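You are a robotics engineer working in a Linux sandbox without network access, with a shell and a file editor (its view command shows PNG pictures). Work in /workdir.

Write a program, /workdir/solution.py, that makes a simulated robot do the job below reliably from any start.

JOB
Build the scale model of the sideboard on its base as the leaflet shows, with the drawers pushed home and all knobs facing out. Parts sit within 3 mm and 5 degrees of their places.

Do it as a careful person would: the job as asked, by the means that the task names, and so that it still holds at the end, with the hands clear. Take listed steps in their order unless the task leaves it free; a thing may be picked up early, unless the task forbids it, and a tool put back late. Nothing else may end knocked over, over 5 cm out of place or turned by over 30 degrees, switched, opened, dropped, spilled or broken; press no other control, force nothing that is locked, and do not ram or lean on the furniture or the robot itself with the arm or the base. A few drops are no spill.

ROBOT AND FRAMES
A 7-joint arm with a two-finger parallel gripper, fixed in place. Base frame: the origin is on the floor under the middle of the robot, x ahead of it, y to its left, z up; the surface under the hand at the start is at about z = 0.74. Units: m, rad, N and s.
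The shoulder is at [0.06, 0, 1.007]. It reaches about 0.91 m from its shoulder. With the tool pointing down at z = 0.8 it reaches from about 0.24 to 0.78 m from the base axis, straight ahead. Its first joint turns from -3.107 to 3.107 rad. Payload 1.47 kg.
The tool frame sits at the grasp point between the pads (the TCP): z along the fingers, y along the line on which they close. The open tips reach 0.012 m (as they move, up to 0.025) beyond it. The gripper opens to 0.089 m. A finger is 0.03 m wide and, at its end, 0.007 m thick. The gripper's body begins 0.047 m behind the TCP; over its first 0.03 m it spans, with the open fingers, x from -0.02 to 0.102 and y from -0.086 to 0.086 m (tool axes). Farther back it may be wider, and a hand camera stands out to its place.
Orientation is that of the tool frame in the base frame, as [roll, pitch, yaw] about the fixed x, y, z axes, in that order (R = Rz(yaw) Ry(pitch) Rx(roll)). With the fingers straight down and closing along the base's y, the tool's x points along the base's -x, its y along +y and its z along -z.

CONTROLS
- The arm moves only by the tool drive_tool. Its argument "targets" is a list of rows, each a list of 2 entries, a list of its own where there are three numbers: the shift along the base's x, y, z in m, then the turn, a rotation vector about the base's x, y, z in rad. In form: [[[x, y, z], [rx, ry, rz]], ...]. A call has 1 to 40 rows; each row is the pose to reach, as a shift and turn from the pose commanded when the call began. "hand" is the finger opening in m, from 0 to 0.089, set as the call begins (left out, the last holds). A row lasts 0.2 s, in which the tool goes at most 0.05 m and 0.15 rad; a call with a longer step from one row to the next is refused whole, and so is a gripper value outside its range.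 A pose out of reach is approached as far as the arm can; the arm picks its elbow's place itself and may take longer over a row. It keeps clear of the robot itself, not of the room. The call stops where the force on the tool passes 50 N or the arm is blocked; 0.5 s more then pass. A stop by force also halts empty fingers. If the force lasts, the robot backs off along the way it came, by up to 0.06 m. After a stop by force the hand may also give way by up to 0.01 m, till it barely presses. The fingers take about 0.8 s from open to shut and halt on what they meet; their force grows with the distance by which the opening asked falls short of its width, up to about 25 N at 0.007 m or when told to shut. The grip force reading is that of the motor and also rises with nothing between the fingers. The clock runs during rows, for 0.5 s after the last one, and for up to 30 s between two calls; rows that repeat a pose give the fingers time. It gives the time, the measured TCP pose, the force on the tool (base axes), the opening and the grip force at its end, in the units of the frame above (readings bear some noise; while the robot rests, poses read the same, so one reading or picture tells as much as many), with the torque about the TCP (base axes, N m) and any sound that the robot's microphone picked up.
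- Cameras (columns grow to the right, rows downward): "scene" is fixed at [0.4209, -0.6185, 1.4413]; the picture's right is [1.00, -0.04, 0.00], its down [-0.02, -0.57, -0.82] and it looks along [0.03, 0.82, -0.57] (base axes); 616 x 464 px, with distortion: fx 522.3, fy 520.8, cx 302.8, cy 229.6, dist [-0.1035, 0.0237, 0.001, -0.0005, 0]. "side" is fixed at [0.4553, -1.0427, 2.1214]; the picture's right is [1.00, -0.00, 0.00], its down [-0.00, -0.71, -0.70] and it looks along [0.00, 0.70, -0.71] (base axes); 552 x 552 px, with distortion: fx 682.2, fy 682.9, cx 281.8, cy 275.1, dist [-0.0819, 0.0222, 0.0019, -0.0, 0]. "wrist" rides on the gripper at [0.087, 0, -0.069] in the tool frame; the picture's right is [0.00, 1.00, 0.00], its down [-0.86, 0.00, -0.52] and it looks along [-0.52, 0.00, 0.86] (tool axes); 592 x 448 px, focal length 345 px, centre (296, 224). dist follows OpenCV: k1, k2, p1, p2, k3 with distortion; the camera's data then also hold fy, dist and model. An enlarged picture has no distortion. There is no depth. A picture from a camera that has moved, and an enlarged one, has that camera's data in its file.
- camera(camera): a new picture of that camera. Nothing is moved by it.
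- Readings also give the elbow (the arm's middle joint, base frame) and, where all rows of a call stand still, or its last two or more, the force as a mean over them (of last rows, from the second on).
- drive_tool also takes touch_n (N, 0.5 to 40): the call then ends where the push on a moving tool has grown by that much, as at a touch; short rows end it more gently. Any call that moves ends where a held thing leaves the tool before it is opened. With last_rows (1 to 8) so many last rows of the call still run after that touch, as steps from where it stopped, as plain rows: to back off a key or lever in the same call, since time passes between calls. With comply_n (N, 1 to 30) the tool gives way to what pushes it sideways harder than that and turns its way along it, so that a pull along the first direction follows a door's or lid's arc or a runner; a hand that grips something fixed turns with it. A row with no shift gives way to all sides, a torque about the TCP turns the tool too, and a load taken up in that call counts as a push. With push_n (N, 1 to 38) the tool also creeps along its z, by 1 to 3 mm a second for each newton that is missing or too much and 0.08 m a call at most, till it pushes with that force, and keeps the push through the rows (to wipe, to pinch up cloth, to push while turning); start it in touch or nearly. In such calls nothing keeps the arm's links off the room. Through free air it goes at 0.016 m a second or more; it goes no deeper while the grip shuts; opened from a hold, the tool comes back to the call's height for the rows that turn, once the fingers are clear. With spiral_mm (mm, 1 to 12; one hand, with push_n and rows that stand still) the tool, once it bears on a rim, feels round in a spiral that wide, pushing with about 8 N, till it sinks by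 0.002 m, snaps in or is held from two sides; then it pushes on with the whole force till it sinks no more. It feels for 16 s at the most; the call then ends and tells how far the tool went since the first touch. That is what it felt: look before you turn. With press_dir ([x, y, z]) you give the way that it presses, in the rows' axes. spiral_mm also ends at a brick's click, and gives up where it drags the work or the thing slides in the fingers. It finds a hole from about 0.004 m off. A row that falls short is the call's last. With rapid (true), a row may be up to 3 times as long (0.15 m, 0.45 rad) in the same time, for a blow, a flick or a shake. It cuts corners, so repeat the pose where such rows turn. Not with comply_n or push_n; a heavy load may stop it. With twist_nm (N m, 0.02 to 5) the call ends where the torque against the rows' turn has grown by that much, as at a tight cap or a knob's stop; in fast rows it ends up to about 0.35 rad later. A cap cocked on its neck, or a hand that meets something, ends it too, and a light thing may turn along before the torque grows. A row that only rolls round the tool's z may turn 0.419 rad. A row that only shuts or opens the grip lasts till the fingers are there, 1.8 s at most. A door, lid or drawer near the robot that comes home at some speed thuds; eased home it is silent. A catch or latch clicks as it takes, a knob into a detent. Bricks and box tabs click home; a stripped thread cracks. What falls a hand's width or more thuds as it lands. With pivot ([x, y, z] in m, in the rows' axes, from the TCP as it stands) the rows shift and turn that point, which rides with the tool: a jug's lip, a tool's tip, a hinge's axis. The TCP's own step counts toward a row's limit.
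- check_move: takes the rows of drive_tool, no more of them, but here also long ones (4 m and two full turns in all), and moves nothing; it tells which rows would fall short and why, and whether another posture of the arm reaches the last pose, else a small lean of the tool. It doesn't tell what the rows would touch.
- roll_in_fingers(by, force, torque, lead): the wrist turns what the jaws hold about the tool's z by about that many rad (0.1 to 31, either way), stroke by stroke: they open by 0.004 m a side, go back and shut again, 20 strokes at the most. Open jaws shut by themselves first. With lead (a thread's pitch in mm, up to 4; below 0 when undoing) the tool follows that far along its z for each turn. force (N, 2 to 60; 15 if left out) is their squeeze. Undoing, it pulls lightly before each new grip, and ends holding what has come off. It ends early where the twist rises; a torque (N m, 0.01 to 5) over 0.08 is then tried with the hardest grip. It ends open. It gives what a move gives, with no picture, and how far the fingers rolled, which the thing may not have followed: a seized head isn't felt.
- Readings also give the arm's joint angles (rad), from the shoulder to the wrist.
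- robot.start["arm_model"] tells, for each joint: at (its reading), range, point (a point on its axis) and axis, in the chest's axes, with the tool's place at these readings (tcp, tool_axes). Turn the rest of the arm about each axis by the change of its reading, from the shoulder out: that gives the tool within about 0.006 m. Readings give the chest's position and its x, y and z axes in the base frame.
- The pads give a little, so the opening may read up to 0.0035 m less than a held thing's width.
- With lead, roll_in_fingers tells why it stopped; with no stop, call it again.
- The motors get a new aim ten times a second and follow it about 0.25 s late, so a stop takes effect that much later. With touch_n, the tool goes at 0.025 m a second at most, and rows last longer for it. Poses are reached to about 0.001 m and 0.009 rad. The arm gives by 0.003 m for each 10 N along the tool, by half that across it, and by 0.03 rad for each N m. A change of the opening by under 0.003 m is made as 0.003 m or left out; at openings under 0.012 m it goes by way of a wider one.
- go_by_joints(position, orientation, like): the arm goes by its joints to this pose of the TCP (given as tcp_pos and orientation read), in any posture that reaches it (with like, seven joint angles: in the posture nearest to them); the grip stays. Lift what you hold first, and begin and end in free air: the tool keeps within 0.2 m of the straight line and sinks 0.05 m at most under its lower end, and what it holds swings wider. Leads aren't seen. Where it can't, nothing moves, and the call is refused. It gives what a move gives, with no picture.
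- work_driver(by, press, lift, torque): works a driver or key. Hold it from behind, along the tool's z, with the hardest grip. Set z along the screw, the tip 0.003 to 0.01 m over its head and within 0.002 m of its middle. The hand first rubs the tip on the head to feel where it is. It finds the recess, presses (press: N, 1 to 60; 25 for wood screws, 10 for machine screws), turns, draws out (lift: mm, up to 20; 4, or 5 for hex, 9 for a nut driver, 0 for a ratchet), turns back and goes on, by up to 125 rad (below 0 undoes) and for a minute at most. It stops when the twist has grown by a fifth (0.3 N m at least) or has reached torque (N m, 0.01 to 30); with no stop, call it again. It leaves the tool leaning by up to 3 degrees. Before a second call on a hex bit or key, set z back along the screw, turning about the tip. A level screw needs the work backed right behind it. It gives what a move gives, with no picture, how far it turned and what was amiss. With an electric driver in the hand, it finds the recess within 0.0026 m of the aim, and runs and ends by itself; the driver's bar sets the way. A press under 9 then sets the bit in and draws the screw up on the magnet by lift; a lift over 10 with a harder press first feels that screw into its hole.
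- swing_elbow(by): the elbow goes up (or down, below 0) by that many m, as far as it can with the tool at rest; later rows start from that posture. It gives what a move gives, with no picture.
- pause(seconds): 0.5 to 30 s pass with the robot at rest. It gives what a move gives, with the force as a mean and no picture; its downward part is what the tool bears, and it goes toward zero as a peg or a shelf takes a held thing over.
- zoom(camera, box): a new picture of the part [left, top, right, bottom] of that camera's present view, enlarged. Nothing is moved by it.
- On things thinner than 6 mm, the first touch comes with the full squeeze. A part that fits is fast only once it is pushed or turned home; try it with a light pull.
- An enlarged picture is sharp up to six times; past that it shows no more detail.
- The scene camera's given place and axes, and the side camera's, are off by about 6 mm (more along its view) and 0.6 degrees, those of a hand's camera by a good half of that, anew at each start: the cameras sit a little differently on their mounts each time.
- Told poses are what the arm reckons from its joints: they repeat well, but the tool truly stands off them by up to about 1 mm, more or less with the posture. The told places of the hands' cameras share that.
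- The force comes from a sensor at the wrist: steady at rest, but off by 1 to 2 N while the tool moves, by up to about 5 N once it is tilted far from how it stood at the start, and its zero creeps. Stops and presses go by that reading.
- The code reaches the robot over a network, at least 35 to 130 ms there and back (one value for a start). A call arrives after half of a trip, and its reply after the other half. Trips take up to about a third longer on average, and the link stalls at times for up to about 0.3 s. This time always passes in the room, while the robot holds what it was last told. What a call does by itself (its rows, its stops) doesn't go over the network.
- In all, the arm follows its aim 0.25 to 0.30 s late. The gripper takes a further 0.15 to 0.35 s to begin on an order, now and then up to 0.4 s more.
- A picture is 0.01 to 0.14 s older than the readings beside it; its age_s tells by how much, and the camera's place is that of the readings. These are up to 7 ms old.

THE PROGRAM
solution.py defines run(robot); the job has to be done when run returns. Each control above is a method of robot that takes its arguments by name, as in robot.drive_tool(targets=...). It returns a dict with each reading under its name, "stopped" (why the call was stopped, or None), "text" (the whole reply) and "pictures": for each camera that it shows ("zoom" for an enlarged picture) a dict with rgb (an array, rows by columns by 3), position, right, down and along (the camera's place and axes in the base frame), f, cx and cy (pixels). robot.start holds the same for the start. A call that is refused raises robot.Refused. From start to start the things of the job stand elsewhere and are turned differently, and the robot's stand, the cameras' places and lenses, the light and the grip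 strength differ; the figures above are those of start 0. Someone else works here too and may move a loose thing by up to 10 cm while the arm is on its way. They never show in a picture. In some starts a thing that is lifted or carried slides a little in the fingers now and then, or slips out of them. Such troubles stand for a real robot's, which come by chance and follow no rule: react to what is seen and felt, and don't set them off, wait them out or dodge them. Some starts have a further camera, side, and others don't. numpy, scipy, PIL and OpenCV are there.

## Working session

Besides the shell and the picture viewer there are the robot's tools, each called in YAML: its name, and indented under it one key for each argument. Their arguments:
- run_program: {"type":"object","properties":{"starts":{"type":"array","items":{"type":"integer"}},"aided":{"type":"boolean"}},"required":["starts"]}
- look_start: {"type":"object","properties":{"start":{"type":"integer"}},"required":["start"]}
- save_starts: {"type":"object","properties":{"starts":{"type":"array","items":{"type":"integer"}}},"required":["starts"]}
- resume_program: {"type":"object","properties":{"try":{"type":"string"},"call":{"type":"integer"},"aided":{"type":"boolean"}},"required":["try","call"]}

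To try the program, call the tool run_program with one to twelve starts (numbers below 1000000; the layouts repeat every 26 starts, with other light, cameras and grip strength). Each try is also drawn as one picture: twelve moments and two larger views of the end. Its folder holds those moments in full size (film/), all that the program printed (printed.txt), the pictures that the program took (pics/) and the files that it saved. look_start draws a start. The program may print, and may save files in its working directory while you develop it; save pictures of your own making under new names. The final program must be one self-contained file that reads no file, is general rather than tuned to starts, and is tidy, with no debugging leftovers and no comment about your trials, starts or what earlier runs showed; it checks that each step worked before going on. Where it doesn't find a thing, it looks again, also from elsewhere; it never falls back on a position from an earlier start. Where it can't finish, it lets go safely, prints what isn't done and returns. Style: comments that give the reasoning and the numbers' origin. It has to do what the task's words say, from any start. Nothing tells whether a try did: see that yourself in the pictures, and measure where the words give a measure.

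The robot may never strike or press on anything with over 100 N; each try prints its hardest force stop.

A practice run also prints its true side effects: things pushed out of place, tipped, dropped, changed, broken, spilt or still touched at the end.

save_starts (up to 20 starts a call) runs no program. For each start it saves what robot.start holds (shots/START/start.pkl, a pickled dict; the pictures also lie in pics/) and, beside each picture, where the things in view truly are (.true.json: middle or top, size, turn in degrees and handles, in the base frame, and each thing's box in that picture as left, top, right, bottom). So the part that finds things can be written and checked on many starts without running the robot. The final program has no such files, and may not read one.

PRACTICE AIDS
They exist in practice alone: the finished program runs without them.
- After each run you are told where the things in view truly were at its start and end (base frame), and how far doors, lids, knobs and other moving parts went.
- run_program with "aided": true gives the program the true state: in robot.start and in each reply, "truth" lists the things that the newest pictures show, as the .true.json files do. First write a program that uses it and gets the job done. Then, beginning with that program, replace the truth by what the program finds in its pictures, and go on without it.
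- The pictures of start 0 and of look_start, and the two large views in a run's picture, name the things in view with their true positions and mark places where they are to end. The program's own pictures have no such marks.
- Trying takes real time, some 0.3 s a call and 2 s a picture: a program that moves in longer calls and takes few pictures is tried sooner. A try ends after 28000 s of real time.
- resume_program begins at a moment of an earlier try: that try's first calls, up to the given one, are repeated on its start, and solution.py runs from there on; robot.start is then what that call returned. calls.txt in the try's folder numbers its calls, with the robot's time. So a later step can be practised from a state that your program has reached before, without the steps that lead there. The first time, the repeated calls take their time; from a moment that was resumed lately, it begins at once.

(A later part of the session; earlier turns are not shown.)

```bash
cd /workdir; cat src/c_arm.py
```

```text
# ---------------------------------------------------------------------------- the arm

OUT_OF_REACH = "out of reach"


class Kinematics:
    """The arm's joints, from the model that the robot gives at the start."""

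    def __init__(self, start):
        model, chest = start["arm_model"], np.eye(4)
        chest[:3, :3] = np.transpose(start["chest axes"])
        chest[:3, 3] = 1000 * np.array(start["chest position"])
        self.zero, self.limits = np.array(model["at"]), np.array(model["range"])
        self.points = apply(chest, 1000 * np.array(model["point"]))
        self.axes = np.array(model["axis"]) @ chest[:3, :3].T
        self.axes /= np.linalg.norm(self.axes, axis=1, keepdims=True)
        self.tool = chest @ pose(1000 * np.array(model["tcp"]),
                                 Rotation.from_matrix(np.transpose(model["tool_axes"])).as_rotvec())
        self.shoulder = self.points[1]
        # The sixth joint can be as far from the shoulder as the straight arm is long. It lies
        # behind the TCP and off the tool's axis, on the side that the last joint turns it to.
        self.length = np.linalg.norm(self.points[3] - self.shoulder) + np.linalg.norm(self.points[5] - self.points[3])
        wrist = apply(inverse(self.tool), self.points[5])
        self.behind, self.aside = -wrist[2], np.hypot(*wrist[:2])

    def spare_reach(self, tool):
        """How much further the arm could stretch with the tool at this pose."""
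        shoulder = apply(inverse(tool), self.shoulder)
        return self.length - np.hypot(np.hypot(*shoulder[:2]) - self.aside, shoulder[2] + self.behind)

    def forearm(self, tool):
        """A bar from the wrist halfway to the shoulder. The elbow may swing to the side, but is never much lower."""
        wrist = apply(tool, -self.behind * Z)
        back = self.shoulder - wrist
        return Solids(np.linalg.qr(np.c_[back, Z, X])[0], wrist + back / 4, (np.linalg.norm(back) / 4 + 40, 65, 100))

    def within_reach(self, tool):
        """The pose, drawn in towards the robot as far as is needed to reach it."""
        inward = (self.shoulder - tool[:3, 3]) * (1, 1, 0)
        for share in np.arange(0, 0.6, 0.004):
            if self.spare_reach(shifted(tool, share * inward)) > 3:
                break
        return shifted(tool, share * inward)

    def forward(self, angles):
        turns = Rotation.from_rotvec(self.axes * (angles - self.zero)[:, None]).as_matrix()
        frame, link, points, axes = np.eye(4), np.eye(4), [], []
        for point, axis, turn in zip(self.points, self.axes, turns):
            points.append(apply(frame, point))
            axes.append(frame[:3, :3] @ axis)
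            link[:3, :3], link[:3, 3] = turn, point - turn @ point
            frame = frame @ link
        return frame @ self.tool, np.array(points), np.array(axes)

    def polar(self, tool):
        """Bearing and radius about the first joint, height, then the tool's roll and lean.

        A roll of 0 has the camera on the far side. The last joint follows the roll, and cannot
        pass through 180 degrees, where the camera faces the robot.
        """
        out = tool[:3, 3] - self.shoulder
        relative = spin(Z, -heading(out)) @ tool @ spin(X, 180)
        lean = np.cross(Z, relative[:3, 2])
        lean *= np.arccos(np.clip(relative[2, 2], -1, 1)) / (np.linalg.norm(lean) + 1e-12)
        roll = heading((pose(turn=-lean) @ relative)[:3, 0])
        return np.array([heading(out), np.hypot(*out[:2]), tool[2, 3], roll, *np.degrees(lean[:2])])

    def from_polar(self, polar):
        bearing, radius, height, roll, *lean = polar
        return (pose((*self.shoulder[:2], height)) @ spin(Z, bearing) @ pose((radius, 0, 0), np.radians([*lean, 0]))
                @ spin(Z, roll) @ spin(X, 180))

    def posture(self, tool):
        """Joint angles for the pose with the elbow straight up, or None."""
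        if self.spare_reach(tool) < 2:
            return None
        bearing, _, _, roll, *_ = self.polar(tool)
        angles, free = np.array([np.radians(bearing), 0.2, 0, 1.5, 0, 1.3, -np.radians(roll)]), [0, 1, 3, 4, 5, 6]
        for _ in range(40):
            reached, points, axes = self.forward(angles)
            # A radian is weighed as 300 mm, about the length of the hand.
            error = np.r_[tool[:3, 3] - reached[:3, 3], 300 * turn_of(tool @ inverse(reached))]
            if np.linalg.norm(error) < 0.3:
                inside = (angles > self.limits[:, 0] + 0.05) & (angles < self.limits[:, 1] - 0.05)
                return angles if inside.all() else None
            slope = np.r_[np.cross(axes, reached[:3, 3] - points).T, 300 * axes.T][:, free]
            step = slope.T @ np.linalg.solve(slope @ slope.T + 25 * np.eye(6), error)
            angles[free] += step * min(1.0, 0.5 / np.abs(step).max())
        return None

    def strain(self, tool):
        """0 for an easy pose; it grows near the limits of reach and roll and with a straight wrist."""
        angles = self.posture(tool)
        # The arm turns its wrist over rather than bend it backwards, and may then run into a joint's end.
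        if angles is None or abs(angles[6]) > 2.85 or angles[5] < 0.1:
            return np.inf
        return (max(0.0, 1 - self.spare_reach(tool) / 15) + 2 * max(0.0, abs(angles[6]) - 2.3)
                + 8 * max(0.0, 0.35 - angles[5]) + max(0.0, abs(angles[4]) - 1.2))


class Arm:
    """Moves the hand and takes its pictures.

    Poses are kept in the frame that the camera's told pose implies: that reading has no noise,
    while the TCP's reading has a small steady offset from it and some noise.
    """

    def __init__(self, robot):
        self.robot, self.joints, self.camera = robot, Kinematics(robot.start), Camera(robot, "wrist")
        # The reading has 0.15 mm of noise; its offset may be 0.7 mm and the mount's 3 mm.
        self.bias, self.normal, self.right = np.zeros(3), np.diag(np.repeat([0.15 / 0.7, 0.15 / 3], 3) ** 2), np.zeros(6)
        self.read(robot.start)
        self.anchor(robot.start["pictures"]["wrist"])

    def read(self, reply):
        self.reading = pose(1000 * np.array(reply["tcp_pos"]), Rotation.from_euler("xyz", reply["orientation"]).as_rotvec())
        self.at = shifted(self.reading, self.bias)
        self.opening = 1000 * reply["gripper_width"]
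        self.angles = np.array(reply["joint angles"])
        self.force = np.array(reply["contact_force"])

    def anchor(self, picture):
        """Takes the pose at which the picture was taken as the one that the next rows start from.

        The reading's offset stays put in the room and the mount's turns with the tool, so least
        squares over all pictures tell them apart.
        """
        tool = told_camera(picture) @ inverse(MOUNT)
        rows = np.c_[np.eye(3), tool[:3, :3]]
        self.normal += rows.T @ rows
        self.right += rows.T @ (tool - self.reading)[:3, 3]
        self.bias, mount = np.linalg.solve(self.normal, self.right).reshape(2, 3)
        self.at = self.aim = tool @ pose(-mount)

    def look(self, points=()):
        """A view of the hand camera, enlarged to the points."""
        picture = self.camera.picture(self.at @ MOUNT, points, 12.0)
        self.anchor(picture)
        return View(picture, self.camera.lens, fingers(self.opening).grown(0.7).at(self.at))

    def solids(self):
        """The hand, and the links as bars 130 mm thick: what the arm hides from the fixed cameras."""
        points = self.joints.forward(self.angles)[1]
        whole = hand(self.opening).at(self.at)
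        for start, end in itertools.pairwise([points[1] - 300 * Z, points[1], points[3], points[5]]):
            axes = np.linalg.qr(np.c_[end - start, X, Y])[0]
            whole += Solids(axes, (start + end) / 2, (np.linalg.norm(end - start) / 2 + 50, 65, 65))
        return whole

    def follow(self, path, **options):
        """Drives through the poses; gives the reason if the robot stops on the way."""
        path = list(path)
        while path:
            rows = []
            # A call has 40 rows at most, and a rotation vector is only clear below half a turn.
            while path and len(rows) < 40 and angle_between(path[0], self.aim) < 170:
                last = path.pop(0)
                rows.append([((last[:3, 3] - self.aim[:3, 3]) / 1000).tolist(), turn_of(last @ inverse(self.aim)).tolist()])
            reply = self.robot.drive_tool(targets=rows, **options)
            self.read(reply)
            if reply["stopped"] or OUT_OF_REACH in reply["text"]:
                self.aim = self.at
                if "left the tool" in (reply["stopped"] or ""):
                    raise Trouble("the part slipped out of the fingers")
                return reply["stopped"] or OUT_OF_REACH
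            self.aim = last
        return None

    def go(self, goal, step=45.0, **options):
        """A straight move; the repeated last row lets the arm, which follows late, come to rest."""
        return self.follow(line(self.aim, goal, step) + [goal], **options)

    def feel(self, goal, force=5.0):
        """A straight move that ends at a touch; gives how far short of the goal it ended.

        A stop takes effect 0.25 s late, so the first and last 9 mm, where touches are due, go at
        7.5 mm/s. 5 N is well above the sensor's error of 2 N and too little to shift a held part.
        """
        way = goal[:3, 3] - self.aim[:3, 3]
        way /= np.linalg.norm(way)
        rows = line(self.aim, goal, 1.5)
        rows = rows[:6] + rows[6:-6][2::3] + rows[6:][-6:]
        if not self.follow(rows + [goal], touch_n=force):
            return 0.0
        left = max(0.0, (goal - self.at)[:3, 3] @ way)
        self.aim = shifted(goal, -left * way)
        return left

    def rub(self, path, force, **options):
        """Follows the path while pressing down; the first rows give the force time to build up."""
        self.follow([self.aim] * 3 + path, push_n=force, press_dir=[0, 0, -1], **options)
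        self.aim = self.at

    def grip(self, opening):
        self.follow([self.aim], hand=opening / 1000)

    def rise(self, height):
        """Goes straight up, as far as the arm's reach allows."""
        path = [self.aim]
        for rise in np.arange(40, height + 40 - self.aim[2, 3], 40):
            path += line(path[-1], self.joints.within_reach(shifted(self.aim, rise * Z)), 48.0)
        self.follow(path)

    def unfold(self):
        """Goes by the joints, high over the bench, into the posture with the elbow up and the camera on the far side."""
        bearing = self.joints.polar(self.aim)[0]
        self.rise(TABLE + 420)
        for limit, radius in itertools.product((70, 35, 0), (520, 440)):
            goal = self.joints.from_polar([np.clip(bearing, -limit, limit), radius, TABLE + 460, 0, 0, 0])
            try:
                self.read(self.robot.go_by_joints(
                    position=(goal[:3, 3] / 1000).tolist(), like=self.joints.posture(goal).tolist(),
                    orientation=Rotation.from_matrix(goal[:3, :3]).as_euler("xyz").tolist()))
            except self.robot.Refused:
                continue
            self.aim = self.at
            return

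    def routes(self, goal):
        """Ways to the goal: up, round the first joint and down; the low and direct ones first."""
        first, last = self.joints.polar(self.aim), self.joints.polar(goal)
        for rise, radius in sorted(itertools.product(range(0, 330, 20), (2000, 520, 400)),
                                   key=lambda way: way[0] + 60 * (way[1] < 2000) + 30 * (way[1] < 500)):
            corners = [first]
            for end, inward in ((first, False), (first, True), (last, True), (last, False)):
                corner = end.copy()
                corner[2] = max(first[2], last[2]) + rise
                corner[1] = min(end[1], radius) if inward else end[1]
                corners.append(corner)
            corners.append(last)
            path = [self.aim]
            for start, end in zip(corners, corners[1:]):
                change = np.abs(end - start)
                length = np.linalg.norm([np.radians(change[0]) * max(start[1], end[1]), change[1], change[2]])
                turn = abs((end - start)[0] + (end - start)[3]) + np.hypot(*change[4:])
                count = int(np.ceil(max(length / 42, turn / 7.5) - 0.01))
                for k in range(1, count + 1):
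                    between = self.joints.within_reach(self.joints.from_polar(start + (end - start) * k / count))
                    path += line(path[-1], between, 48.0)
                # A repeated row keeps the arm, which follows late, from cutting the corner.
                path += path[-1:] * (count > 0)
            yield path + line(path[-1], goal, 48.0)

    def free_route(self, goal, body, obstacles):
        def room(tool):
            return (body.at(tool) + self.joints.forearm(tool)).gap(obstacles, 25.0)

        def clear(tool, margin):
            return room(tool) > min([margin] + [gap - 1.5 + 0.5 * np.linalg.norm((tool - end)[:2, 3]) for end, gap in ends])

        ends = [(end, room(end)) for end in (self.aim, goal)]
        # 20 mm covers tracking and the obstacles' uncertainty; less has to do right over the ends and in tight spots.
        for margin in (20.0, 6.0, 0.0):
            for path in self.routes(goal):
                if all(clear(tool, margin) for start, end in itertools.pairwise(path) for tool in line(start, end, 22.0)):
                    return path[1:]
        raise Trouble("there is no free way for the hand")

    def travel(self, goal, obstacles, load=None, opening=None):
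        """Goes to the goal through free air, with the load (in the tool frame) clear of everything."""
        body, options = hand(self.opening) + (load or Solids()), {}
        if opening is not None:
            body, options = body + fingers(opening), {"hand": opening / 1000}
        # The elbow wanders, as the third joint shows, until the first joint is at its end.
        for wound_up in (load is None and abs(self.angles[2]) > 0.7, True):
            if wound_up:
                self.unfold()
            stopped = self.follow(self.free_route(goal, body, obstacles), **options)
            if stopped != OUT_OF_REACH:
                break
        if stopped:
            raise Trouble(f"the arm stopped on its way: {stopped}")

    def view_poses(self, point, away, obstacles, rolls=(0, 45, -45, 90, -90, 135, -135), slants=(0, 15, 31, -15, -30)):
        """Poses from which the camera sees the point; the easy ones, and those listed early, first."""
        options = []
        for (rank, slant), (order, roll) in itertools.product(enumerate(slants), enumerate(rolls)):
            upright = spin(Z, heading(point - self.joints.shoulder) + roll) @ spin(X, 180)
            tool = upright @ spin(Y, np.degrees(np.arcsin(-MOUNT[0, 2])) - slant)
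            tool = shifted(tool, point - apply(tool @ MOUNT, (0, 0, away)))
            if (hand(WIDEST).at(tool) + self.joints.forearm(tool)).gap(obstacles) > 20:
                options.append((0.3 * rank + 0.05 * order + self.joints.strain(tool), tool))
        tools = [tool for cost, tool in sorted(options, key=lambda option: option[0]) if cost < np.inf]
        if not tools:
            raise Trouble("the camera cannot get over the spot")
        return tools
```

```bash
cd /workdir; cat src/d_kit.py; cat dev/hook.py; cat dev/drop.py; cat dev/exp3.py; cat build.sh
```

```text
# ---------------------------------------------------------------------------- the kit
# Sizes were measured in rectified close-ups of the hand camera. Each part has the model's
# axes, as it stands in the model, and its origin in the middle of its main body.

UPRIGHT, FACE_UP = np.eye(4), spin(X, -90)


class Handle:
    """Where a part can be pinched: the fingers come from up to the point and close along the axis.

    depths are how far the tips may pass the point, the best first. Handles with a cost of 2 or
    more are for parts that have fallen over. A board that lies can be raised by a handle with a
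    lever, which is the length from there to the opposite edge.
    """

    def __init__(self, point, up, axis, width, depths, cost=0.0, rolls=(0,), lever=0.0, steepest=60):
        self.point, self.up, self.axis, self.width = np.array(point, float), up, axis, width
        self.depths, self.cost, self.rolls, self.lever = depths, cost, rolls, lever
        self.pitches = [pitch for pitch in (0, -8, 8, -18, 18, -30, 30, -45, 45, -60, 60) if abs(pitch) <= steepest]


class Grasp:
    """The tool's pose in the part's frame. It is pitched about the closing axis, and rolled off it."""

    PAD = np.array([(x, 0, -z) for x in np.linspace(-15, 15, 11) for z in range(38)])

    def __init__(self, handle, turn, depth, flip, pitch, roll):
        up, closing = handle.up, flip * handle.axis
        square = np.eye(4)
        square[:3, :3] = np.c_[np.cross(closing, -up), closing, -up]
        square = square @ spin(Y, pitch)
        tool = square @ spin(X, roll)
        # The patch of the pad that lies on the part is centred under the handle's point.
        pad = apply(tool, self.PAD)
        heights = pad @ up - (pad @ up).min()
        patch = pad[heights <= depth].mean(0)
        self.depth = depth + handle.width / 2 * abs(np.sin(np.radians(roll)))
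        tip = handle.point - patch + up * (patch @ up - (pad @ up).min() - self.depth)
        behind = pose(-tip_reach(handle.width) * Z)
        self.tool = turn @ shifted(tool, tip) @ behind
        # A thin part turns to lie flat between the pads; a wide one mostly stays as it was met.
        self.flat = turn @ shifted(square, tip) @ behind
        self.closed = self.flat if handle.width < 20 else self.tool
        self.point, self.up = apply(turn, handle.point), turn[:3, :3] @ up
        self.lever = handle.lever * (depth == handle.depths[0] and not roll)
        # 6 mm a side clears the error of a located part, and 3.5 mm frees one that is let go.
        self.width, self.opening = handle.width, min(handle.width + 12, WIDEST)
        self.release = np.clip(handle.width + 7, 12.0, WIDEST)
        self.cost = handle.cost + handle.depths.index(depth) + abs(pitch) / 20 + abs(roll) / 4


class Kind:
    """A sort of part. alike lists the axes about which half a turn leaves it the same.

    size is that of its main body. Between two moves it may be set on the bench, turned as in
    rests, or stood in its rack, upright or turned as in sideways.
    """

    def __init__(self, name, shape, size, alike, handles, rests=(), sideways=()):
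        self.name, self.shape, self.size, self.handles = name, shape, np.array(size), handles
        self.rests, self.sideways = rests, sideways
        self.alike = [np.eye(4)] + [spin(axis, 180) for axis in alike]
        self.body = Shape([block(*size)])

    def grasps(self):
        """All ways to pinch it, the plainest first."""
        grasps = [Grasp(handle, *choice) for handle in self.handles for choice in itertools.product(
            self.alike, handle.depths, (-1, 1), handle.pitches, handle.rolls)]
        distinct = {tuple(grasp.tool.round(2).ravel()): grasp for grasp in reversed(grasps)}.values()
        return sorted((grasp for grasp in distinct if hand(max(grasp.opening - 2, grasp.width + 1)).at(grasp.tool).gap(self.shape.solids) > 0),
                      key=lambda grasp: grasp.cost)

    def nearest(self, frame, other):
        """The pose, among those that look the same as frame, that is turned least from other."""
        return min((frame @ turn for turn in self.alike), key=lambda option: angle_between(option, other))

    def mistakes(self):
        """The turns after which its body has nearly the same outline, but the part is another way round."""
        turns = []
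        for vector in Rotation.create_group("O").as_rotvec():
            turn = pose(turn=vector)
            if (np.abs(np.abs(turn[:3, :3]) @ self.size - self.size).max() < 21
                    and all(angle_between(self.nearest(turn, other), other) > 1 for other in turns)):
                turns.append(turn)
        return turns


def wall_kind(name, sides):
    """An upright, 10 x 80 x 90 with 7 mm tenons; grooves and a shelf ledge on the given sides."""
    blocks = [block(10, 65, 90), block((-1.7 if -1 in sides else -5, 1.7), 75, 90)]
    blocks += [block((5 * s, 9 * s), 64, (-7, -3), 0.4) for s in sides]
    handles = [Handle((0, 0, 45), Z, X, 10, (22,)), Handle((0, 0, 45), Z, Y, 80, (22,), 2)]
    for end in (-1, 1):
        blocks += [block(10, (37.5 * end, 40 * end), 90), block(6, (14 * end, 28 * end), 104, 1.2, 0.2)]
        blocks += [block((5 * s, 9 * s), (29 * end, 32 * end), (-3, 0), 0.4) for s in sides]
        handles += [Handle((12 * end, 0, 45), Z, Y, 80, (26,), 2), Handle((0, 40 * end, 25), end * Y, X, 10, (22,), 2)]
        handles += [Handle((5 * end, 0, z), end * X, Y, 80, (8,), 2) for z in (0, 30)]
    # Where the open hand has no room, a lying upright is fetched by its ledge, or else by a tenon.
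    handles += [Handle((9, 0, -5), X, Z, 4, (3.2,), 3, steepest=8)]
    handles += [Handle((-3, y, z), -X, Y, 14, (6.5,), 5, steepest=0) for y in (-21, 21) for z in (-61.5, 61.5) if len(sides) < 2]
    # On its ledge it lies with its top down by 4.8 degrees.
    rests = [spin(Y, 94.8), spin(X, 90)] + [spin(Y, -90), spin(X, -90)] * (len(sides) < 2)
    return Kind(name, Shape(blocks), (10, 80, 90), [Z] * (len(sides) - 1), handles, sorted(rests, key=lambda rest: abs(rest[2, 1])))


def shelf_kind(name, length):
    # On the tray the tips pass below the shelf, and there is room to lean the fingers.
    handles = [Handle((x, 0, 3), Z, Y, 56, (10, 4.7), 1.5 * (x > 0), (0, -12, 12)) for x in (0, length / 2 - 18)]
    handles += [Handle((0, 0, 3), Z, X, length, (4.7,), 2)] * (length < WIDEST)
    return Kind(name, Shape([block(length, 56, 6, 0.8)]), (length, 56, 6), (X, Y, Z), handles, [UPRIGHT])


def board_handles(length, middles):
    """A board's handles on its upper edge, and others on all edges for when it has fallen."""
    handles = [Handle((x, 0, 44.5), Z, Y, 4, (16, 6), 0, (0, -4, 4), 89) for x in middles]
    handles += [Handle((0, 0, -44.5), -Z, Y, 4, (16, 6), 2, lever=89)]
    for side in (-1, 1):
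        handles += [Handle((x * (length / 2 - 10), 0, 44.5 * side), side * Z, Y, 4, (16, 6), 2) for x in (-1, 1)]
        handles += [Handle((side * length / 2, 0, z), side * X, Y, 4, (16, 6), 2, lever=length * (z == 0)) for z in (-28, 0, 28)]
    return handles


def board_kind(name, length):
    return Kind(name, Shape([block(length, 4, 89, 0.8)]), (length, 4, 89), (X, Y, Z), board_handles(length, [0]),
                sideways=[spin(Y, 90)])


WALL_X = np.array([-174.0, -72.0, 0.0, 72.0, 174.0])
BAY_X = (WALL_X[1:] + WALL_X[:-1]) / 2
END, DIVIDER = wall_kind("end", (1,)), wall_kind("divider", (-1, 1))
WIDE_SHELF, NARROW_SHELF = shelf_kind("wide shelf", 91), shelf_kind("narrow shelf", 61)
WIDE_BOARD, NARROW_BOARD = board_kind("wide backboard", 98), board_kind("narrow backboard", 68)
# A door is taken beside its knob; it has five dark slats on both faces.
DOOR = Kind("door", Shape([block(98, 4, 89, 0.8), block(7.5, (-10, -4), (34.5, 40.5))],
                          marks=[block((x - 3.8, x + 3.8), 4.3, 62, 0.0) for x in range(-30, 31, 15)]), (98, 4, 89), (),
            board_handles(98, [-23, 23]) + [Handle((0, -10, 37.5), -Y, X, 7.5, (7,), 2)],
            [FACE_UP], [spin(Y, 90), spin(Y, -90)])
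BOARDS = WIDE_BOARD, NARROW_BOARD, DOOR
# Only the front, above the knob, can be held while a drawer goes in. The other handles fetch it.
DRAWER = Kind("drawer", Shape([block(61, (-36, -31), 41, 0.6), block(9.5, (-46, -36), 9.5, None),
                               block((-29, -26), (-31, 36), (-20.5, 15.5)), block((26, 29), (-31, 36), (-20.5, 15.5)),
                               block(52, (33, 36), (-20.5, 15.5)), block(52, (-31, 33), (-20.5, -17.5))]), (59, 72, 39), (),
              [Handle((0, -33.5, 20.5), Z, Y, 5, (12,)), Handle((0, 12, 15.5), Z, X, 58, (25,), 0.5),
               Handle((-27.5, 0, 15.5), Z, X, 3, (15,), 1), Handle((27.5, 0, 15.5), Z, X, 3, (15,), 1),
               Handle((0, 34.5, 15.5), Z, Y, 3, (15,), 1), Handle((0, 12, -20.5), -Z, X, 58, (25,), 2),
               Handle((0, -36, 0), -Y, X, 61, (14,), 2), Handle((0, 36, 0), Y, X, 58, (25,), 2),
               Handle((-29, 0, 0), -X, Y, 72, (20,), 2), Handle((29, 0, 0), X, Y, 72, (20,), 2)],
              [UPRIGHT, FACE_UP])
# No finger fits between the two planks, so the second one is held by its upper 4 mm only.
PLANK = Kind("top plank", Shape([block(370, 41.6, 11)], [block((x - 3.25, x + 3.25), 14.5, (-5.5, 2)) for x in WALL_X]),
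             (370, 41.6, 11), (Z,), [Handle((0, 0, 5.5), Z, Y, 41.6, (9, 4))])

BASE_TOP = TABLE + 32.0
BASE = Shape([block(364, 80, (-11, 0)), block(320, 106, (-32, -17), None)],
             [block((x - 3.25, x + 3.25), (13.75 * s, 28.25 * s), (-8, 0)) for x in WALL_X for s in (-1, 1)])


class Place:
    """Where a part of a kind belongs, and the straight way on which it gets there.

    stroke is the length of that way from where the part first could touch the model. A part
    may be let go short of home by one of the given lengths, to be pushed the rest of the way.
    """

    def __init__(self, kind, frame, way, stroke, shorts=(0.0,), holder=None):
        self.kind, self.frame, self.way, self.stroke, self.shorts, self.holder = kind, frame, way, stroke, shorts, holder
        # What it costs to get on from here, if the part is only set down to be taken anew.
        self.cost = 0.0
        # A drawer is carried above its floor, by about half of its 2 mm of room under the ledges.
        self.lift = 1.2 * Z * (abs(way @ Z) < 0.5)

    def at(self, frame):
        return Place(self.kind, frame @ self.frame, frame[:3, :3] @ self.way, self.stroke, self.shorts)

    def proud(self, frame, points):
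        """How far short of home these points of a part at this pose are."""
        return (apply(self.frame, points) - apply(self.kind.nearest(frame, self.frame), points)) @ self.way

    def contains(self, frame):
        """Whether the middle of a part at this pose is on the way in."""
        offset = (frame - self.frame)[:3, 3]
        return np.linalg.norm(np.cross(offset, self.way)) < 5 and abs(offset @ self.way) < self.stroke + 2

    def holds(self, frame):
        """Whether a part at this pose is on the way in and the right way round, though perhaps not home."""
        return self.contains(frame) and angle_between(self.kind.nearest(frame, self.frame), self.frame) < 8


# The leaflet's steps 2 to 8; the base of step 1 is already on its jig. Walls sink by their
# 7 mm tenons, shelves rest on ledges 42 mm up, and the backboards stop the drawers.
BAYS = [(BAY_X[k], WIDE_SHELF, WIDE_BOARD) for k in (0, 3)] + [(BAY_X[k], NARROW_SHELF, NARROW_BOARD) for k in (1, 2)]
STEPS = [
    [Place(END, pose((WALL_X[k], 0, 45)) @ spin(Z, turn), -Z, 7) for k, turn in ((4, 180), (0, 0))],
    [Place(DIVIDER, pose((x, 0, 45)), -Z, 7) for x in WALL_X[3:0:-1]],
    [Place(shelf, pose((x, 0, 45)), -Z, 48) for x, shelf, _ in BAYS],
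    [Place(board, pose((x, 35, 44.5)), -Z, 90) for x, _, board in BAYS],
    [Place(DRAWER, pose((BAY_X[k], -3, z + 20.5)), Y, 73, (0, 12)) for k, z in ((1, 0), (2, 0), (1, 48))],
    [Place(DOOR, pose((BAY_X[k], -35, 44.5)), -Z, 90) for k in (0, 3)],
    [Place(PLANK, pose((0, y, 95.5)), -Z, 7, np.arange(0, 7.6, 0.5)) for y in (21, -21)],
]


class Holder:
    """A rack or tray with its origin on the bench top; each spot may hold one of its kinds."""

    def __init__(self, name, blocks, spots, kinds, outlines, slot=None):
        slots = [block(*(np.add(spot[k], (-slot[k] / 2, slot[k] / 2)) for k in (0, 1)), (8, blocks[0][1][2]))
                 for spot in spots if slot]
        self.name, self.shape, self.kinds = name, Shape(blocks, slots, spacing=4.0), kinds
        self.spots = [pose(spot) for spot in spots]
        self.members = [(Shape(blocks, spacing=5.0), np.eye(4)), *zip(outlines, self.spots)]
        self.full = Shape.joined(self.members)


# Parts stand 8 mm above the bench in the racks' slots; the shelves lie on two rails.
WALL_RACK = Holder("rack of uprights", [block(222, 100, (0, 24.5))], [(46 * k, 0, 60) for k in range(-2, 3)],
                   [END] * 2 + [DIVIDER] * 3, [Shape([block(10, 80, 90)], spacing=5.0)] * 5, (12, 84))
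BOARD_RACK = Holder("rack of boards", [block(116, 218, (0, 25))], [(0, 38 * k - 95, 52.5) for k in range(6)],
                    [DOOR, NARROW_BOARD, WIDE_BOARD] * 2,
                    [Shape([block(length, 4, 89, 0.8)], spacing=5.0) for length in (98, 98, 68, 68, 98, 98)], (102, 4.8))
TRAY = Holder("tray", [block(208, 132, (0, 4), None), block(210, (-66, -30), (4, 18)), block(210, (30, 66), (4, 18))],
              [(x, y, 21) for x in (-47, 62) for y in (-48, 48)], [WIDE_SHELF, NARROW_SHELF] * 2,
              [WIDE_SHELF.shape] * 2 + [NARROW_SHELF.shape] * 2)
# The leaflet leans back by 30 degrees from its lower edge; the second box is its prop.
LEAFLET = Shape.joined([(Shape([block(422, (0, 3), (2, 304))], spacing=8.0), spin(X, -30))])
LEAFLET.solids += Solids.of([block(422, (60, 170), (0, 100))])
# ---- dev hook
import pickle as _pickle, sys as _sys, traceback as _tb, time as _time
_LOG=open('log.txt','w'); _N=[0]; _REC=[]; _DEPTH=[0]; _T=[0.0]
_print=print
def print(*a):
    _print(*a,file=_LOG); _LOG.flush()
    if str(a[0]).startswith(('Stopped','The sideboard')): _print(str(a[0])[:90])
def _ps(F):
    return '(%.1f %.1f %.1f | %.1f %.1f %.1f)'%(*F[:3,3],*np.degrees(turn_of(F)))
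def _name(shape):
    for k,v in globals().items():
        if v is shape or getattr(v,'shape',None) is shape or getattr(v,'full',None) is shape: return k
    return 'guide'
def _wrap(fn):
    def inner(views,shape,start,*a,**k):
        _DEPTH[0]+=1
        try: fit=fn(views,shape,start,*a,**k)
        finally: _DEPTH[0]-=1
        caller=_sys._getframe(1).f_code.co_name
        if _DEPTH[0]==0 and caller not in ('detect','fit_from','<genexpr>'):
            print('    #%d %s %s %s pics %s score %.2f shown %d d=%s'%(len(_REC),caller,fn.__name__,_name(shape),[v.number for v in views][-3:],fit.score,fit.shown,_ps(inverse(start)@fit.frame)))
            _REC.append(dict(caller=caller,fn=fn.__name__,views=[v.number for v in views],shape=_name(shape),start=start,args=[_plain(x) for x in a],kw={n:_plain(x) for n,x in k.items()},frame=fit.frame,tolds=[v.told for v in views],guide=_plain(shape) if _name(shape)=='guide' and len(shape.points)<4000 else None))
        return fit
    return inner
def _plain(x):
    if isinstance(x,Solids): return ('Solids',x.axes,x.centres,x.halves)
    if isinstance(x,Shape): return ('Shape',_plain(x.solids),*[getattr(x,n).astype(np.float32) for n in ('points','tangents','normals','chamfers','weights')])
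    return x
refine=_wrap(refine); locate=_wrap(locate)
_VIEWS=[]; _vinit=View.__init__
_LENSES=[]
def _init(self,picture,lens,robot=Solids()):
    _vinit(self,picture,lens,robot); self.number=len(_VIEWS)
    if lens not in _LENSES: _LENSES.append(lens)
    _VIEWS.append(dict(png=cv2.imencode('.jpg',picture['rgb'],[1,97,cv2.IMWRITE_JPEG_SAMPLING_FACTOR,cv2.IMWRITE_JPEG_SAMPLING_FACTOR_444])[1],told=self.told,f=self.focal,c=self.centre,robot=_plain(robot),lens=_LENSES.index(lens),call=_R[0].n))
View.__init__=_init
_CALLS=[]
class _Robot:
    def __init__(s,r): s.r=r; s.start=r.start; s.Refused=r.Refused; s.n=0
    def __getattr__(s,name):
        f=getattr(s.r,name)
        def call(**k):
            rep=f(**k); s.n+=1; _T[0]=rep.get('time_s',_T[0])
            _CALLS.append((s.n,name,k,{a:b for a,b in rep.items() if a not in ('pictures','truth')}))
            if rep.get('stopped'): print('      call %d t=%.0f %s stopped: %s F=%s w=%.1f'%(s.n,_T[0],name,rep['stopped'][:150],rep.get('contact_force'),1000*rep.get('gripper_width',0)))
            extra=[l for l in rep.get('text','').split('\n') if any(w in l.lower() for w in ('sound','heard','short','thud','click'))]
            if extra and not rep.get('stopped'): print('      call %d t=%.0f text: %s'%(s.n,_T[0],' | '.join(extra)[:200]))
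            return rep
        return call
def _trace(cls,name,show):
    f=getattr(cls,name)
    def inner(self,*a,**k):
        print('%s call %d t=%.0f cpu=%.0f: %s'%(name,_R[0].n,_T[0],_time.process_time(),show(self,*a)))
        return f(self,*a,**k)
    setattr(cls,name,inner)
_R=[None]
_trace(Builder,'pick',lambda s,p,g,pl:'%s at %s tilt %.0f cost %.2f w %.0f d %.0f tool %s'%(p.kind.name,_ps(p.frame),np.degrees(np.arccos(np.clip(p.frame[2,2],-1,1))),g.cost,g.width,g.depth,np.round(s.arm.joints.polar(p.frame@g.tool))))
_trace(Builder,'put',lambda s,p,g:'%s w=%.1f q=%s'%(_ps(inverse(s.bench.base.frame)@g),s.arm.opening,s.arm.angles.round(1)))
_trace(Builder,'fill',lambda s,p:'===== %s lens %s'%(p.kind.name,_ps(s.arm.camera.lens.offset)))
_trace(Builder,'drag',lambda s,p,t,e:'%s by %s turn %.0f tool %s'%(p.kind.name,(e-p.frame)[:3,3].round(),angle_between(e,p.frame),np.round(s.arm.joints.polar(t))))
_trace(Builder,'raise_board',lambda s,p,r:'flat %s tilt %.0f tool %s'%(r.flat,np.degrees(np.arccos(abs(p.frame[2,1]))),np.round(s.arm.joints.polar(r.start))))
_trace(Builder,'push_home',lambda s,p,pl:'%s'%(p.kind.name))
_trace(Builder,'set_down',lambda s,p:'')
_trace(Arm,'unfold',lambda s:'q=%s'%s.angles.round(1))
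_trace(Bench,'find_again',lambda s,p,spot:'%s at %s spot %s'%(p.kind.name,_ps(p.frame),np.round(spot)))
_STATES=[]
def _state(b):
    return dict(base=b.base.frame,fixtures=[(_name(t.shape),t.frame) for t in b.fixtures+b.holders],green=b.green,top=b.top,
        parts=[(_name(p.shape),p.frame,p.seated) for p in b.parts])
_fill=Builder.fill
def _fill2(self,place):
    _STATES.append(_state(self.bench))
    _fill(self,place)
Builder.fill=_fill2
_DROPS=[]; _search_near=Bench.search_near
def _search_near2(self,views,part,middle,*a):
    _DROPS.append(dict(part=self.parts.index(part),last=pose(middle),h=0,k=0,views=[v.number for v in views],state=_state(self),truth=None))
    _pickle.dump(_DROPS,open('drops.pkl','wb'))
    ok=_search_near(self,views,part,middle,*a)
    _DROPS[-1]['found']=part.frame if ok else None; _pickle.dump(_DROPS,open('drops.pkl','wb'))
    print('  search_near pics',[v.number for v in views],ok,_ps(part.frame),'cpu=%.0f'%_time.process_time())
    return ok
Bench.search_near=_search_near2
_recover=Builder.recover
def _recover2(self,part,place):
    if 0: _print(('trouble t=%.0f %s'%(_T[0],_sys.exc_info()[1]))[:120])
    _R[0].camera(camera='scene')
    _recover(self,part,place)
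Builder.recover=_recover2
_run=run
def run(robot):
    _R[0]=_Robot(robot)
    try: _run(_R[0])
    except Exception:
        t=_tb.format_exc(); print(t); _print(t[-400:])
    finally:
        _pickle.dump(dict(views=_VIEWS,rec=_REC,states=_STATES,lenses=[l.offset for l in _LENSES],calls=_CALLS,start={k:v for k,v in robot.start.items() if k!="pictures"}),open('rec.pkl','wb'))
        _print('end t=%.0f cpu=%.0f'%(_T[0],_time.process_time()))
# ---- dev: opens the fingers at a random row of a carry, to exercise the recovery
_RNG=[None]; _DROPPED=set(); _put=Builder.put; _fill3=Builder.fill
def _put2(self,place,goal):
    arm,part=self.arm,self.part
    if _RNG[0] is None: _RNG[0]=np.random.default_rng(int(abs(self.bench.base.frame[0,3]))+_SEED)
    rng=_RNG[0]
    if id(part) not in _DROPPED and _sys._getframe(1).f_code.co_name=='carry_out':
        _DROPPED.add(id(part))
        if rng.uniform()<_ODDS.get(part.kind.name.split()[-1],0):
            tool=shifted(goal@inverse(self.held),place.lift-(place.stroke+25)*place.way)
            path=arm.free_route(tool,hand(arm.opening)+part.shape.solids.at(self.held),self.bench.obstacles(part))
            k=int(rng.integers(0,min(len(path)-2,_ROWS)))
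            if k: arm.follow(path[:k])
            print('DROP',part.kind.name,k,len(path))
            arm.follow(path[k:k+2],hand=min(89,arm.opening+14)/1000)
            raise Trouble('dropped')
    _put(self,place,goal)
Builder.put=_put2
def _fill4(self,place):
    _fill3(self,place)
    if place.kind.name.split()[-1]==_LAST and not any(p.kind.name.split()[-1]==_LAST and not p.seated for p in self.bench.parts): raise _R[0].Refused('enough')
Builder.fill=_fill4
# ---- dev: lays boards down and raises them again
def _run(robot):
    arm = Arm(robot); bench = Bench(arm); arm.unfold(); bench.survey(); b = Builder(arm, bench); P=b.planner
    rng=np.random.default_rng(int(abs(bench.base.frame[0,3]))+_SEED)
    far=Place(DOOR,pose((0,0,0)),-Z,10)
    def say(*a): _print(*a); print('SAY',*a)
    def take(part):
        obs=bench.obstacles(part); slides=functools.cache(P.slide_to_stop); best=(np.inf,None,None)
        for g in part.kind.grasps:
            if g.cost>best[0] or g.width!=4: continue
            e,r=P.effort(part.frame@g.tool,(g.width,g.opening),obs),None
            if e==np.inf: e,r=P.raising(part,g,obs,slides)
            if e+g.cost<best[0]: best=(e+g.cost,g,r)
        if best[1] is None: say('  no way'); return None
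        c,g,r=best
        if not b.come_over(Move(part,g,far,None,0,r)): return take(part)
        if r:
            r=P.raising(part,g,bench.obstacles(part),P.slide_to_stop)[1]
            if r is None: say('  gone'); return None
            s=P.slide_to_stop(part,part.frame[:3,:3]@g.up,g.lever)
            say('  raise flat',r.flat,'L',g.lever,'slide %.0f cost %.1f'%s,'c %.1f'%c,np.round(arm.joints.polar(r.start)),'call',robot.n,'pic',len(_VIEWS))
            follow=arm.follow
            def staged(path,**o):
                if len(path)<8 or o: return follow(path,**o)
                n=len(path); cuts=[0,n-43,n-30,n-21,n-9,n-5,n] if r.flat else [0,4,n-4,n]; f0=arm.force; fs=[]
                for i,j in zip(cuts,cuts[1:]):
                    if j>max(i,0):
                        s=follow(path[max(i,0):j]); fs.append(np.round(arm.force-f0,1).tolist())
                        if _PICS: bench.watch(np.r_[r.end[None,:3,3],r.frame[None,:3,3]-45*Z],55)
                        if s: return s
                print('   F',fs)
            arm.follow=staged
            try: b.raise_board(part,r)
            finally: arm.follow=follow
        b.pick(part,g,far)
        return True
    def lay(part,level):
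        obs=bench.obstacles(part); things=solids_of(bench.things(part))
        held=b.held; up_p=b.grasp.up
        for _ in range(3000):
            spot=np.r_[bench.green[rng.integers(len(bench.green))],0]; yaw=rng.uniform(0,360); up=spin(Z,yaw)[:3,0]; z=TABLE
            if level=='base': spot=apply(bench.base.frame,(rng.uniform(-120,120),rng.choice([-1,1])*22,0))*(1,1,0); z=BASE_TOP; up=bench.base.frame[:3,1]*np.sign((spot-bench.base.frame[:3,3])@bench.base.frame[:3,1])
            if level=='plank':
                pl=[p for p in bench.parts if p.kind is PLANK][rng.integers(2)]; up=pl.frame[:3,1]*rng.choice([-1,1]); spot=(apply(pl.frame,(rng.uniform(-150,150),0,0))-up*rng.uniform(15,40))*(1,1,0); up=spin(Z,rng.uniform(-20,20))[:3,:3]@up
            if not 330<np.linalg.norm(spot[:2]-(60,0))<690 or bench.inside(spot)<70: continue
            flat=Solids.of([block(112,112,(z+1+11*(level=='plank'),z+30))]).at(pose(spot)@spin(Z,heading(up)))
            if flat.gap(things)<0: continue
            L=abs(part.kind.size@up_p); d=spin(np.cross(Z,up),35)[:3,:3]@Z; foot=spot-up*L/2+(z+3)*Z
            for sgn in rng.permutation([-1,1]):
                n=np.cross(d,np.cross(Z,up))*sgn
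                F=np.eye(4); F[:3,:3]=np.c_[d,n,np.cross(d,n)]@np.c_[up_p,Y,np.cross(up_p,Y)].T; F[:3,3]=foot+d*L/2
                t=F@inverse(held)
                if P.effort(t,(4,40),obs)<1 and P.effort(shifted(t,40*d),(40,),obs)<1 and part.shape.solids.at(F).gap(things)>1: break
            else: continue
            arm.travel(shifted(t,40*Z),obs,part.shape.solids.at(held)); arm.go(t,10); arm.grip(24); arm.go(shifted(arm.aim,35*d),10); arm.go(shifted(arm.aim,40*Z)); b.part=None
            part.frame=turned(F,foot,np.cross(Z,up),55); part.frame[2,3]=z+2
            return True
        return False
    def see(part):
        mid=np.r_[part.frame[:2,3],TABLE+30]
        vs=[bench.look_at(mid,280,rolls=(r,0),slants=(15,0,31)) for r in (60,-60)]+bench.watch(mid,120)
        for h in bench.holders:
            if np.linalg.norm(h.frame[:3,3]-mid)<200: bench.follow_holder(vs,h,part)
        bench.remeasure(vs,mid,part,part)
        if not bench.recognise(vs,part,bench.flat_guesses(Plan(vs,pose(mid),(-160,160),(-160,160)),part.kind)): bench.find_again(part,mid)
        _STATES.append(_state(bench))
        say(part.kind.name[:6],part.frame[:3,3].round(),'tilt %.0f'%np.degrees(np.arccos(abs(part.frame[2,1]))),'face',round(part.frame[2,1]),'state',len(_STATES)-1)
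    for kind,levels in _TRIALS:
        kind=globals()[kind]
        part=[p for p in bench.parts if p.kind is kind and not p.strayed][0]
        try:
            take(part)
            for level in levels:
                if not lay(part,level): say('cannot lay',level); continue
                see(part); part.strayed=True
                for k in range(3):
                    try:
                        if take(part): say('  OK w %.1f'%arm.opening); break
                        way=spin(Z,rng.uniform(0,360))[:3,0]
                        d=next(filter(None,(P.drag_to(part,50*spin(Z,a)[:3,:3]@way) for a in range(0,360,30))),None)
                        if d is None: break
                        b.come_over(d); p0=part.frame; b.carry_out(d,far); see(part); say('  drag wanted',(d.end-p0)[:2,3].round(),'got',(part.frame-p0)[:2,3].round())
                    except Trouble as t:
                        say('  FAIL',t); b.part=None; arm.go(shifted(arm.aim,50*Z),15); see(part)
                if not b.part: break
            if b.part:
                b.origin=Place(kind,pose((0,0,0)),-Z,18); lay(part,'bench'); see(part)
        except Trouble as t: say('ABORT',t); b.part=None; arm.rise(TABLE+250)
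#!/bin/bash
cd /workdir
python3 - "$@" <<'PY'
import glob,sys
parts=[open(f).read().strip('\n') for f in sorted(glob.glob('src/*.py'))]
if len(sys.argv)==1: parts=['\n'.join(l for l in p.split('\n') if not l.endswith('# DEV')) for p in parts]
parts+=[open(f).read() for f in sys.argv[1:]]
open('solution.py','w').write('\n\n\n'.join(parts)+'\n')
PY
python3 -c "import solution"
```

```bash
cd /workdir; cp -r src /tmp/src_v6; ./build.sh dev/hook.py; cat dev/b.sh; cat dev/brief.sh; cat dev/state.py
```

```text
#!/bin/bash
# digest of the fills that had trouble
for r in "$@"; do echo "== $r"; /workdir/dev/brief.sh $r 9000 'TRY|Stopped|raise_b|pick.*pick' | sed -E 's/; left [0-9.-]+ push \[[^]]*\]//g; s/ call [0-9]+ t=[0-9]+ text: heard: [a-z, ]+;//g; s/ text: out of reach, approached as far as the arm can: row [0-9]+ \(row [0-9]+://g; s/ \(1 is at the shoulder\)[^)]*\)//g; s/ at its end//g;s/TRY: dropped.;//g; s/ Not in place.*//; s/can be taken so that it goes in its place/../g; s/(found@[0-9]+ False)[^;]*/\1/g; s/(found@[0-9]+) True ([0-9-]+)\.[0-9] ([0-9-]+)\.[0-9] ([0-9-]+)\.[0-9] /\1 \2 \3 \4/g; s/;put; left/ left/g; s/ cost / c/g; s/ proud [0-9.-]+//g; s/pick@[0-9]+ tilt [0-9]+ c[0-9.]+ w [0-9]+ d [0-9]+;DROP [a-z ]+ ([0-9]+) [0-9]+/DROP \1/g' | cut -c1-${W:-600}; done
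#!/bin/bash
# short digest of a run's log
grep -E "fill call|left|pushed|rubbed|Trying|Stopped|set_down|search_near|raise_board|drag call|seated|text:|DROP|^pick|^put" /workdir/runs/$1/log.txt | grep -v "drive_tool stopped" | sed -E 's/fill call ([0-9]+) t=([0-9]+) cpu=[0-9]+: ===== ([a-z ]+) lens.*/\n[\1] \3:/; s/ short 0(\.0)?$//; s/  +/ /g; s/ moment .*//; s/search_near pics \[([0-9]+),[^]]*\] (\w+) \(([^|]*)\|.*/found@\1 \2 \3/; s/^pick call ([0-9]+).* tilt/pick@\1 tilt/; s/^put call.*/put/; s/^(drag|set_down|raise_board) call ([0-9]+)[^:]*:/\1@\2/; s/Trying again/TRY/; s/ tool \[.*//; s/ seated: \[[^]]*\]/seat/' | tr '\n' '~' | sed 's/~~/\n/g; s/~/;/g' | cut -c1-${2:-700} | grep -E "${3:-.}"
from dev.rec import *
class FakeArm: pass
def bench_from(st,R):
    b=Bench.__new__(Bench); b.arm=FakeArm(); b.arm.joints=Kinematics(R['start']); b.cameras=[]
    b.green,b.top=st['green'],st['top']; b.fixtures=[]; b.holders=[]; b.parts=[]
    for n,f in st['fixtures']:
        g=globals()[n]
        if isinstance(g,Holder): b.holders.append(Part(g,f))
        else: b.fixtures.append(Thing(g,f))
    b.base=b.fixtures[0]
    for n,f,*r in st['parts']:
        p=Part(globals()[n],f); p.seated=r[-1]; b.parts.append(p)
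    return b
```

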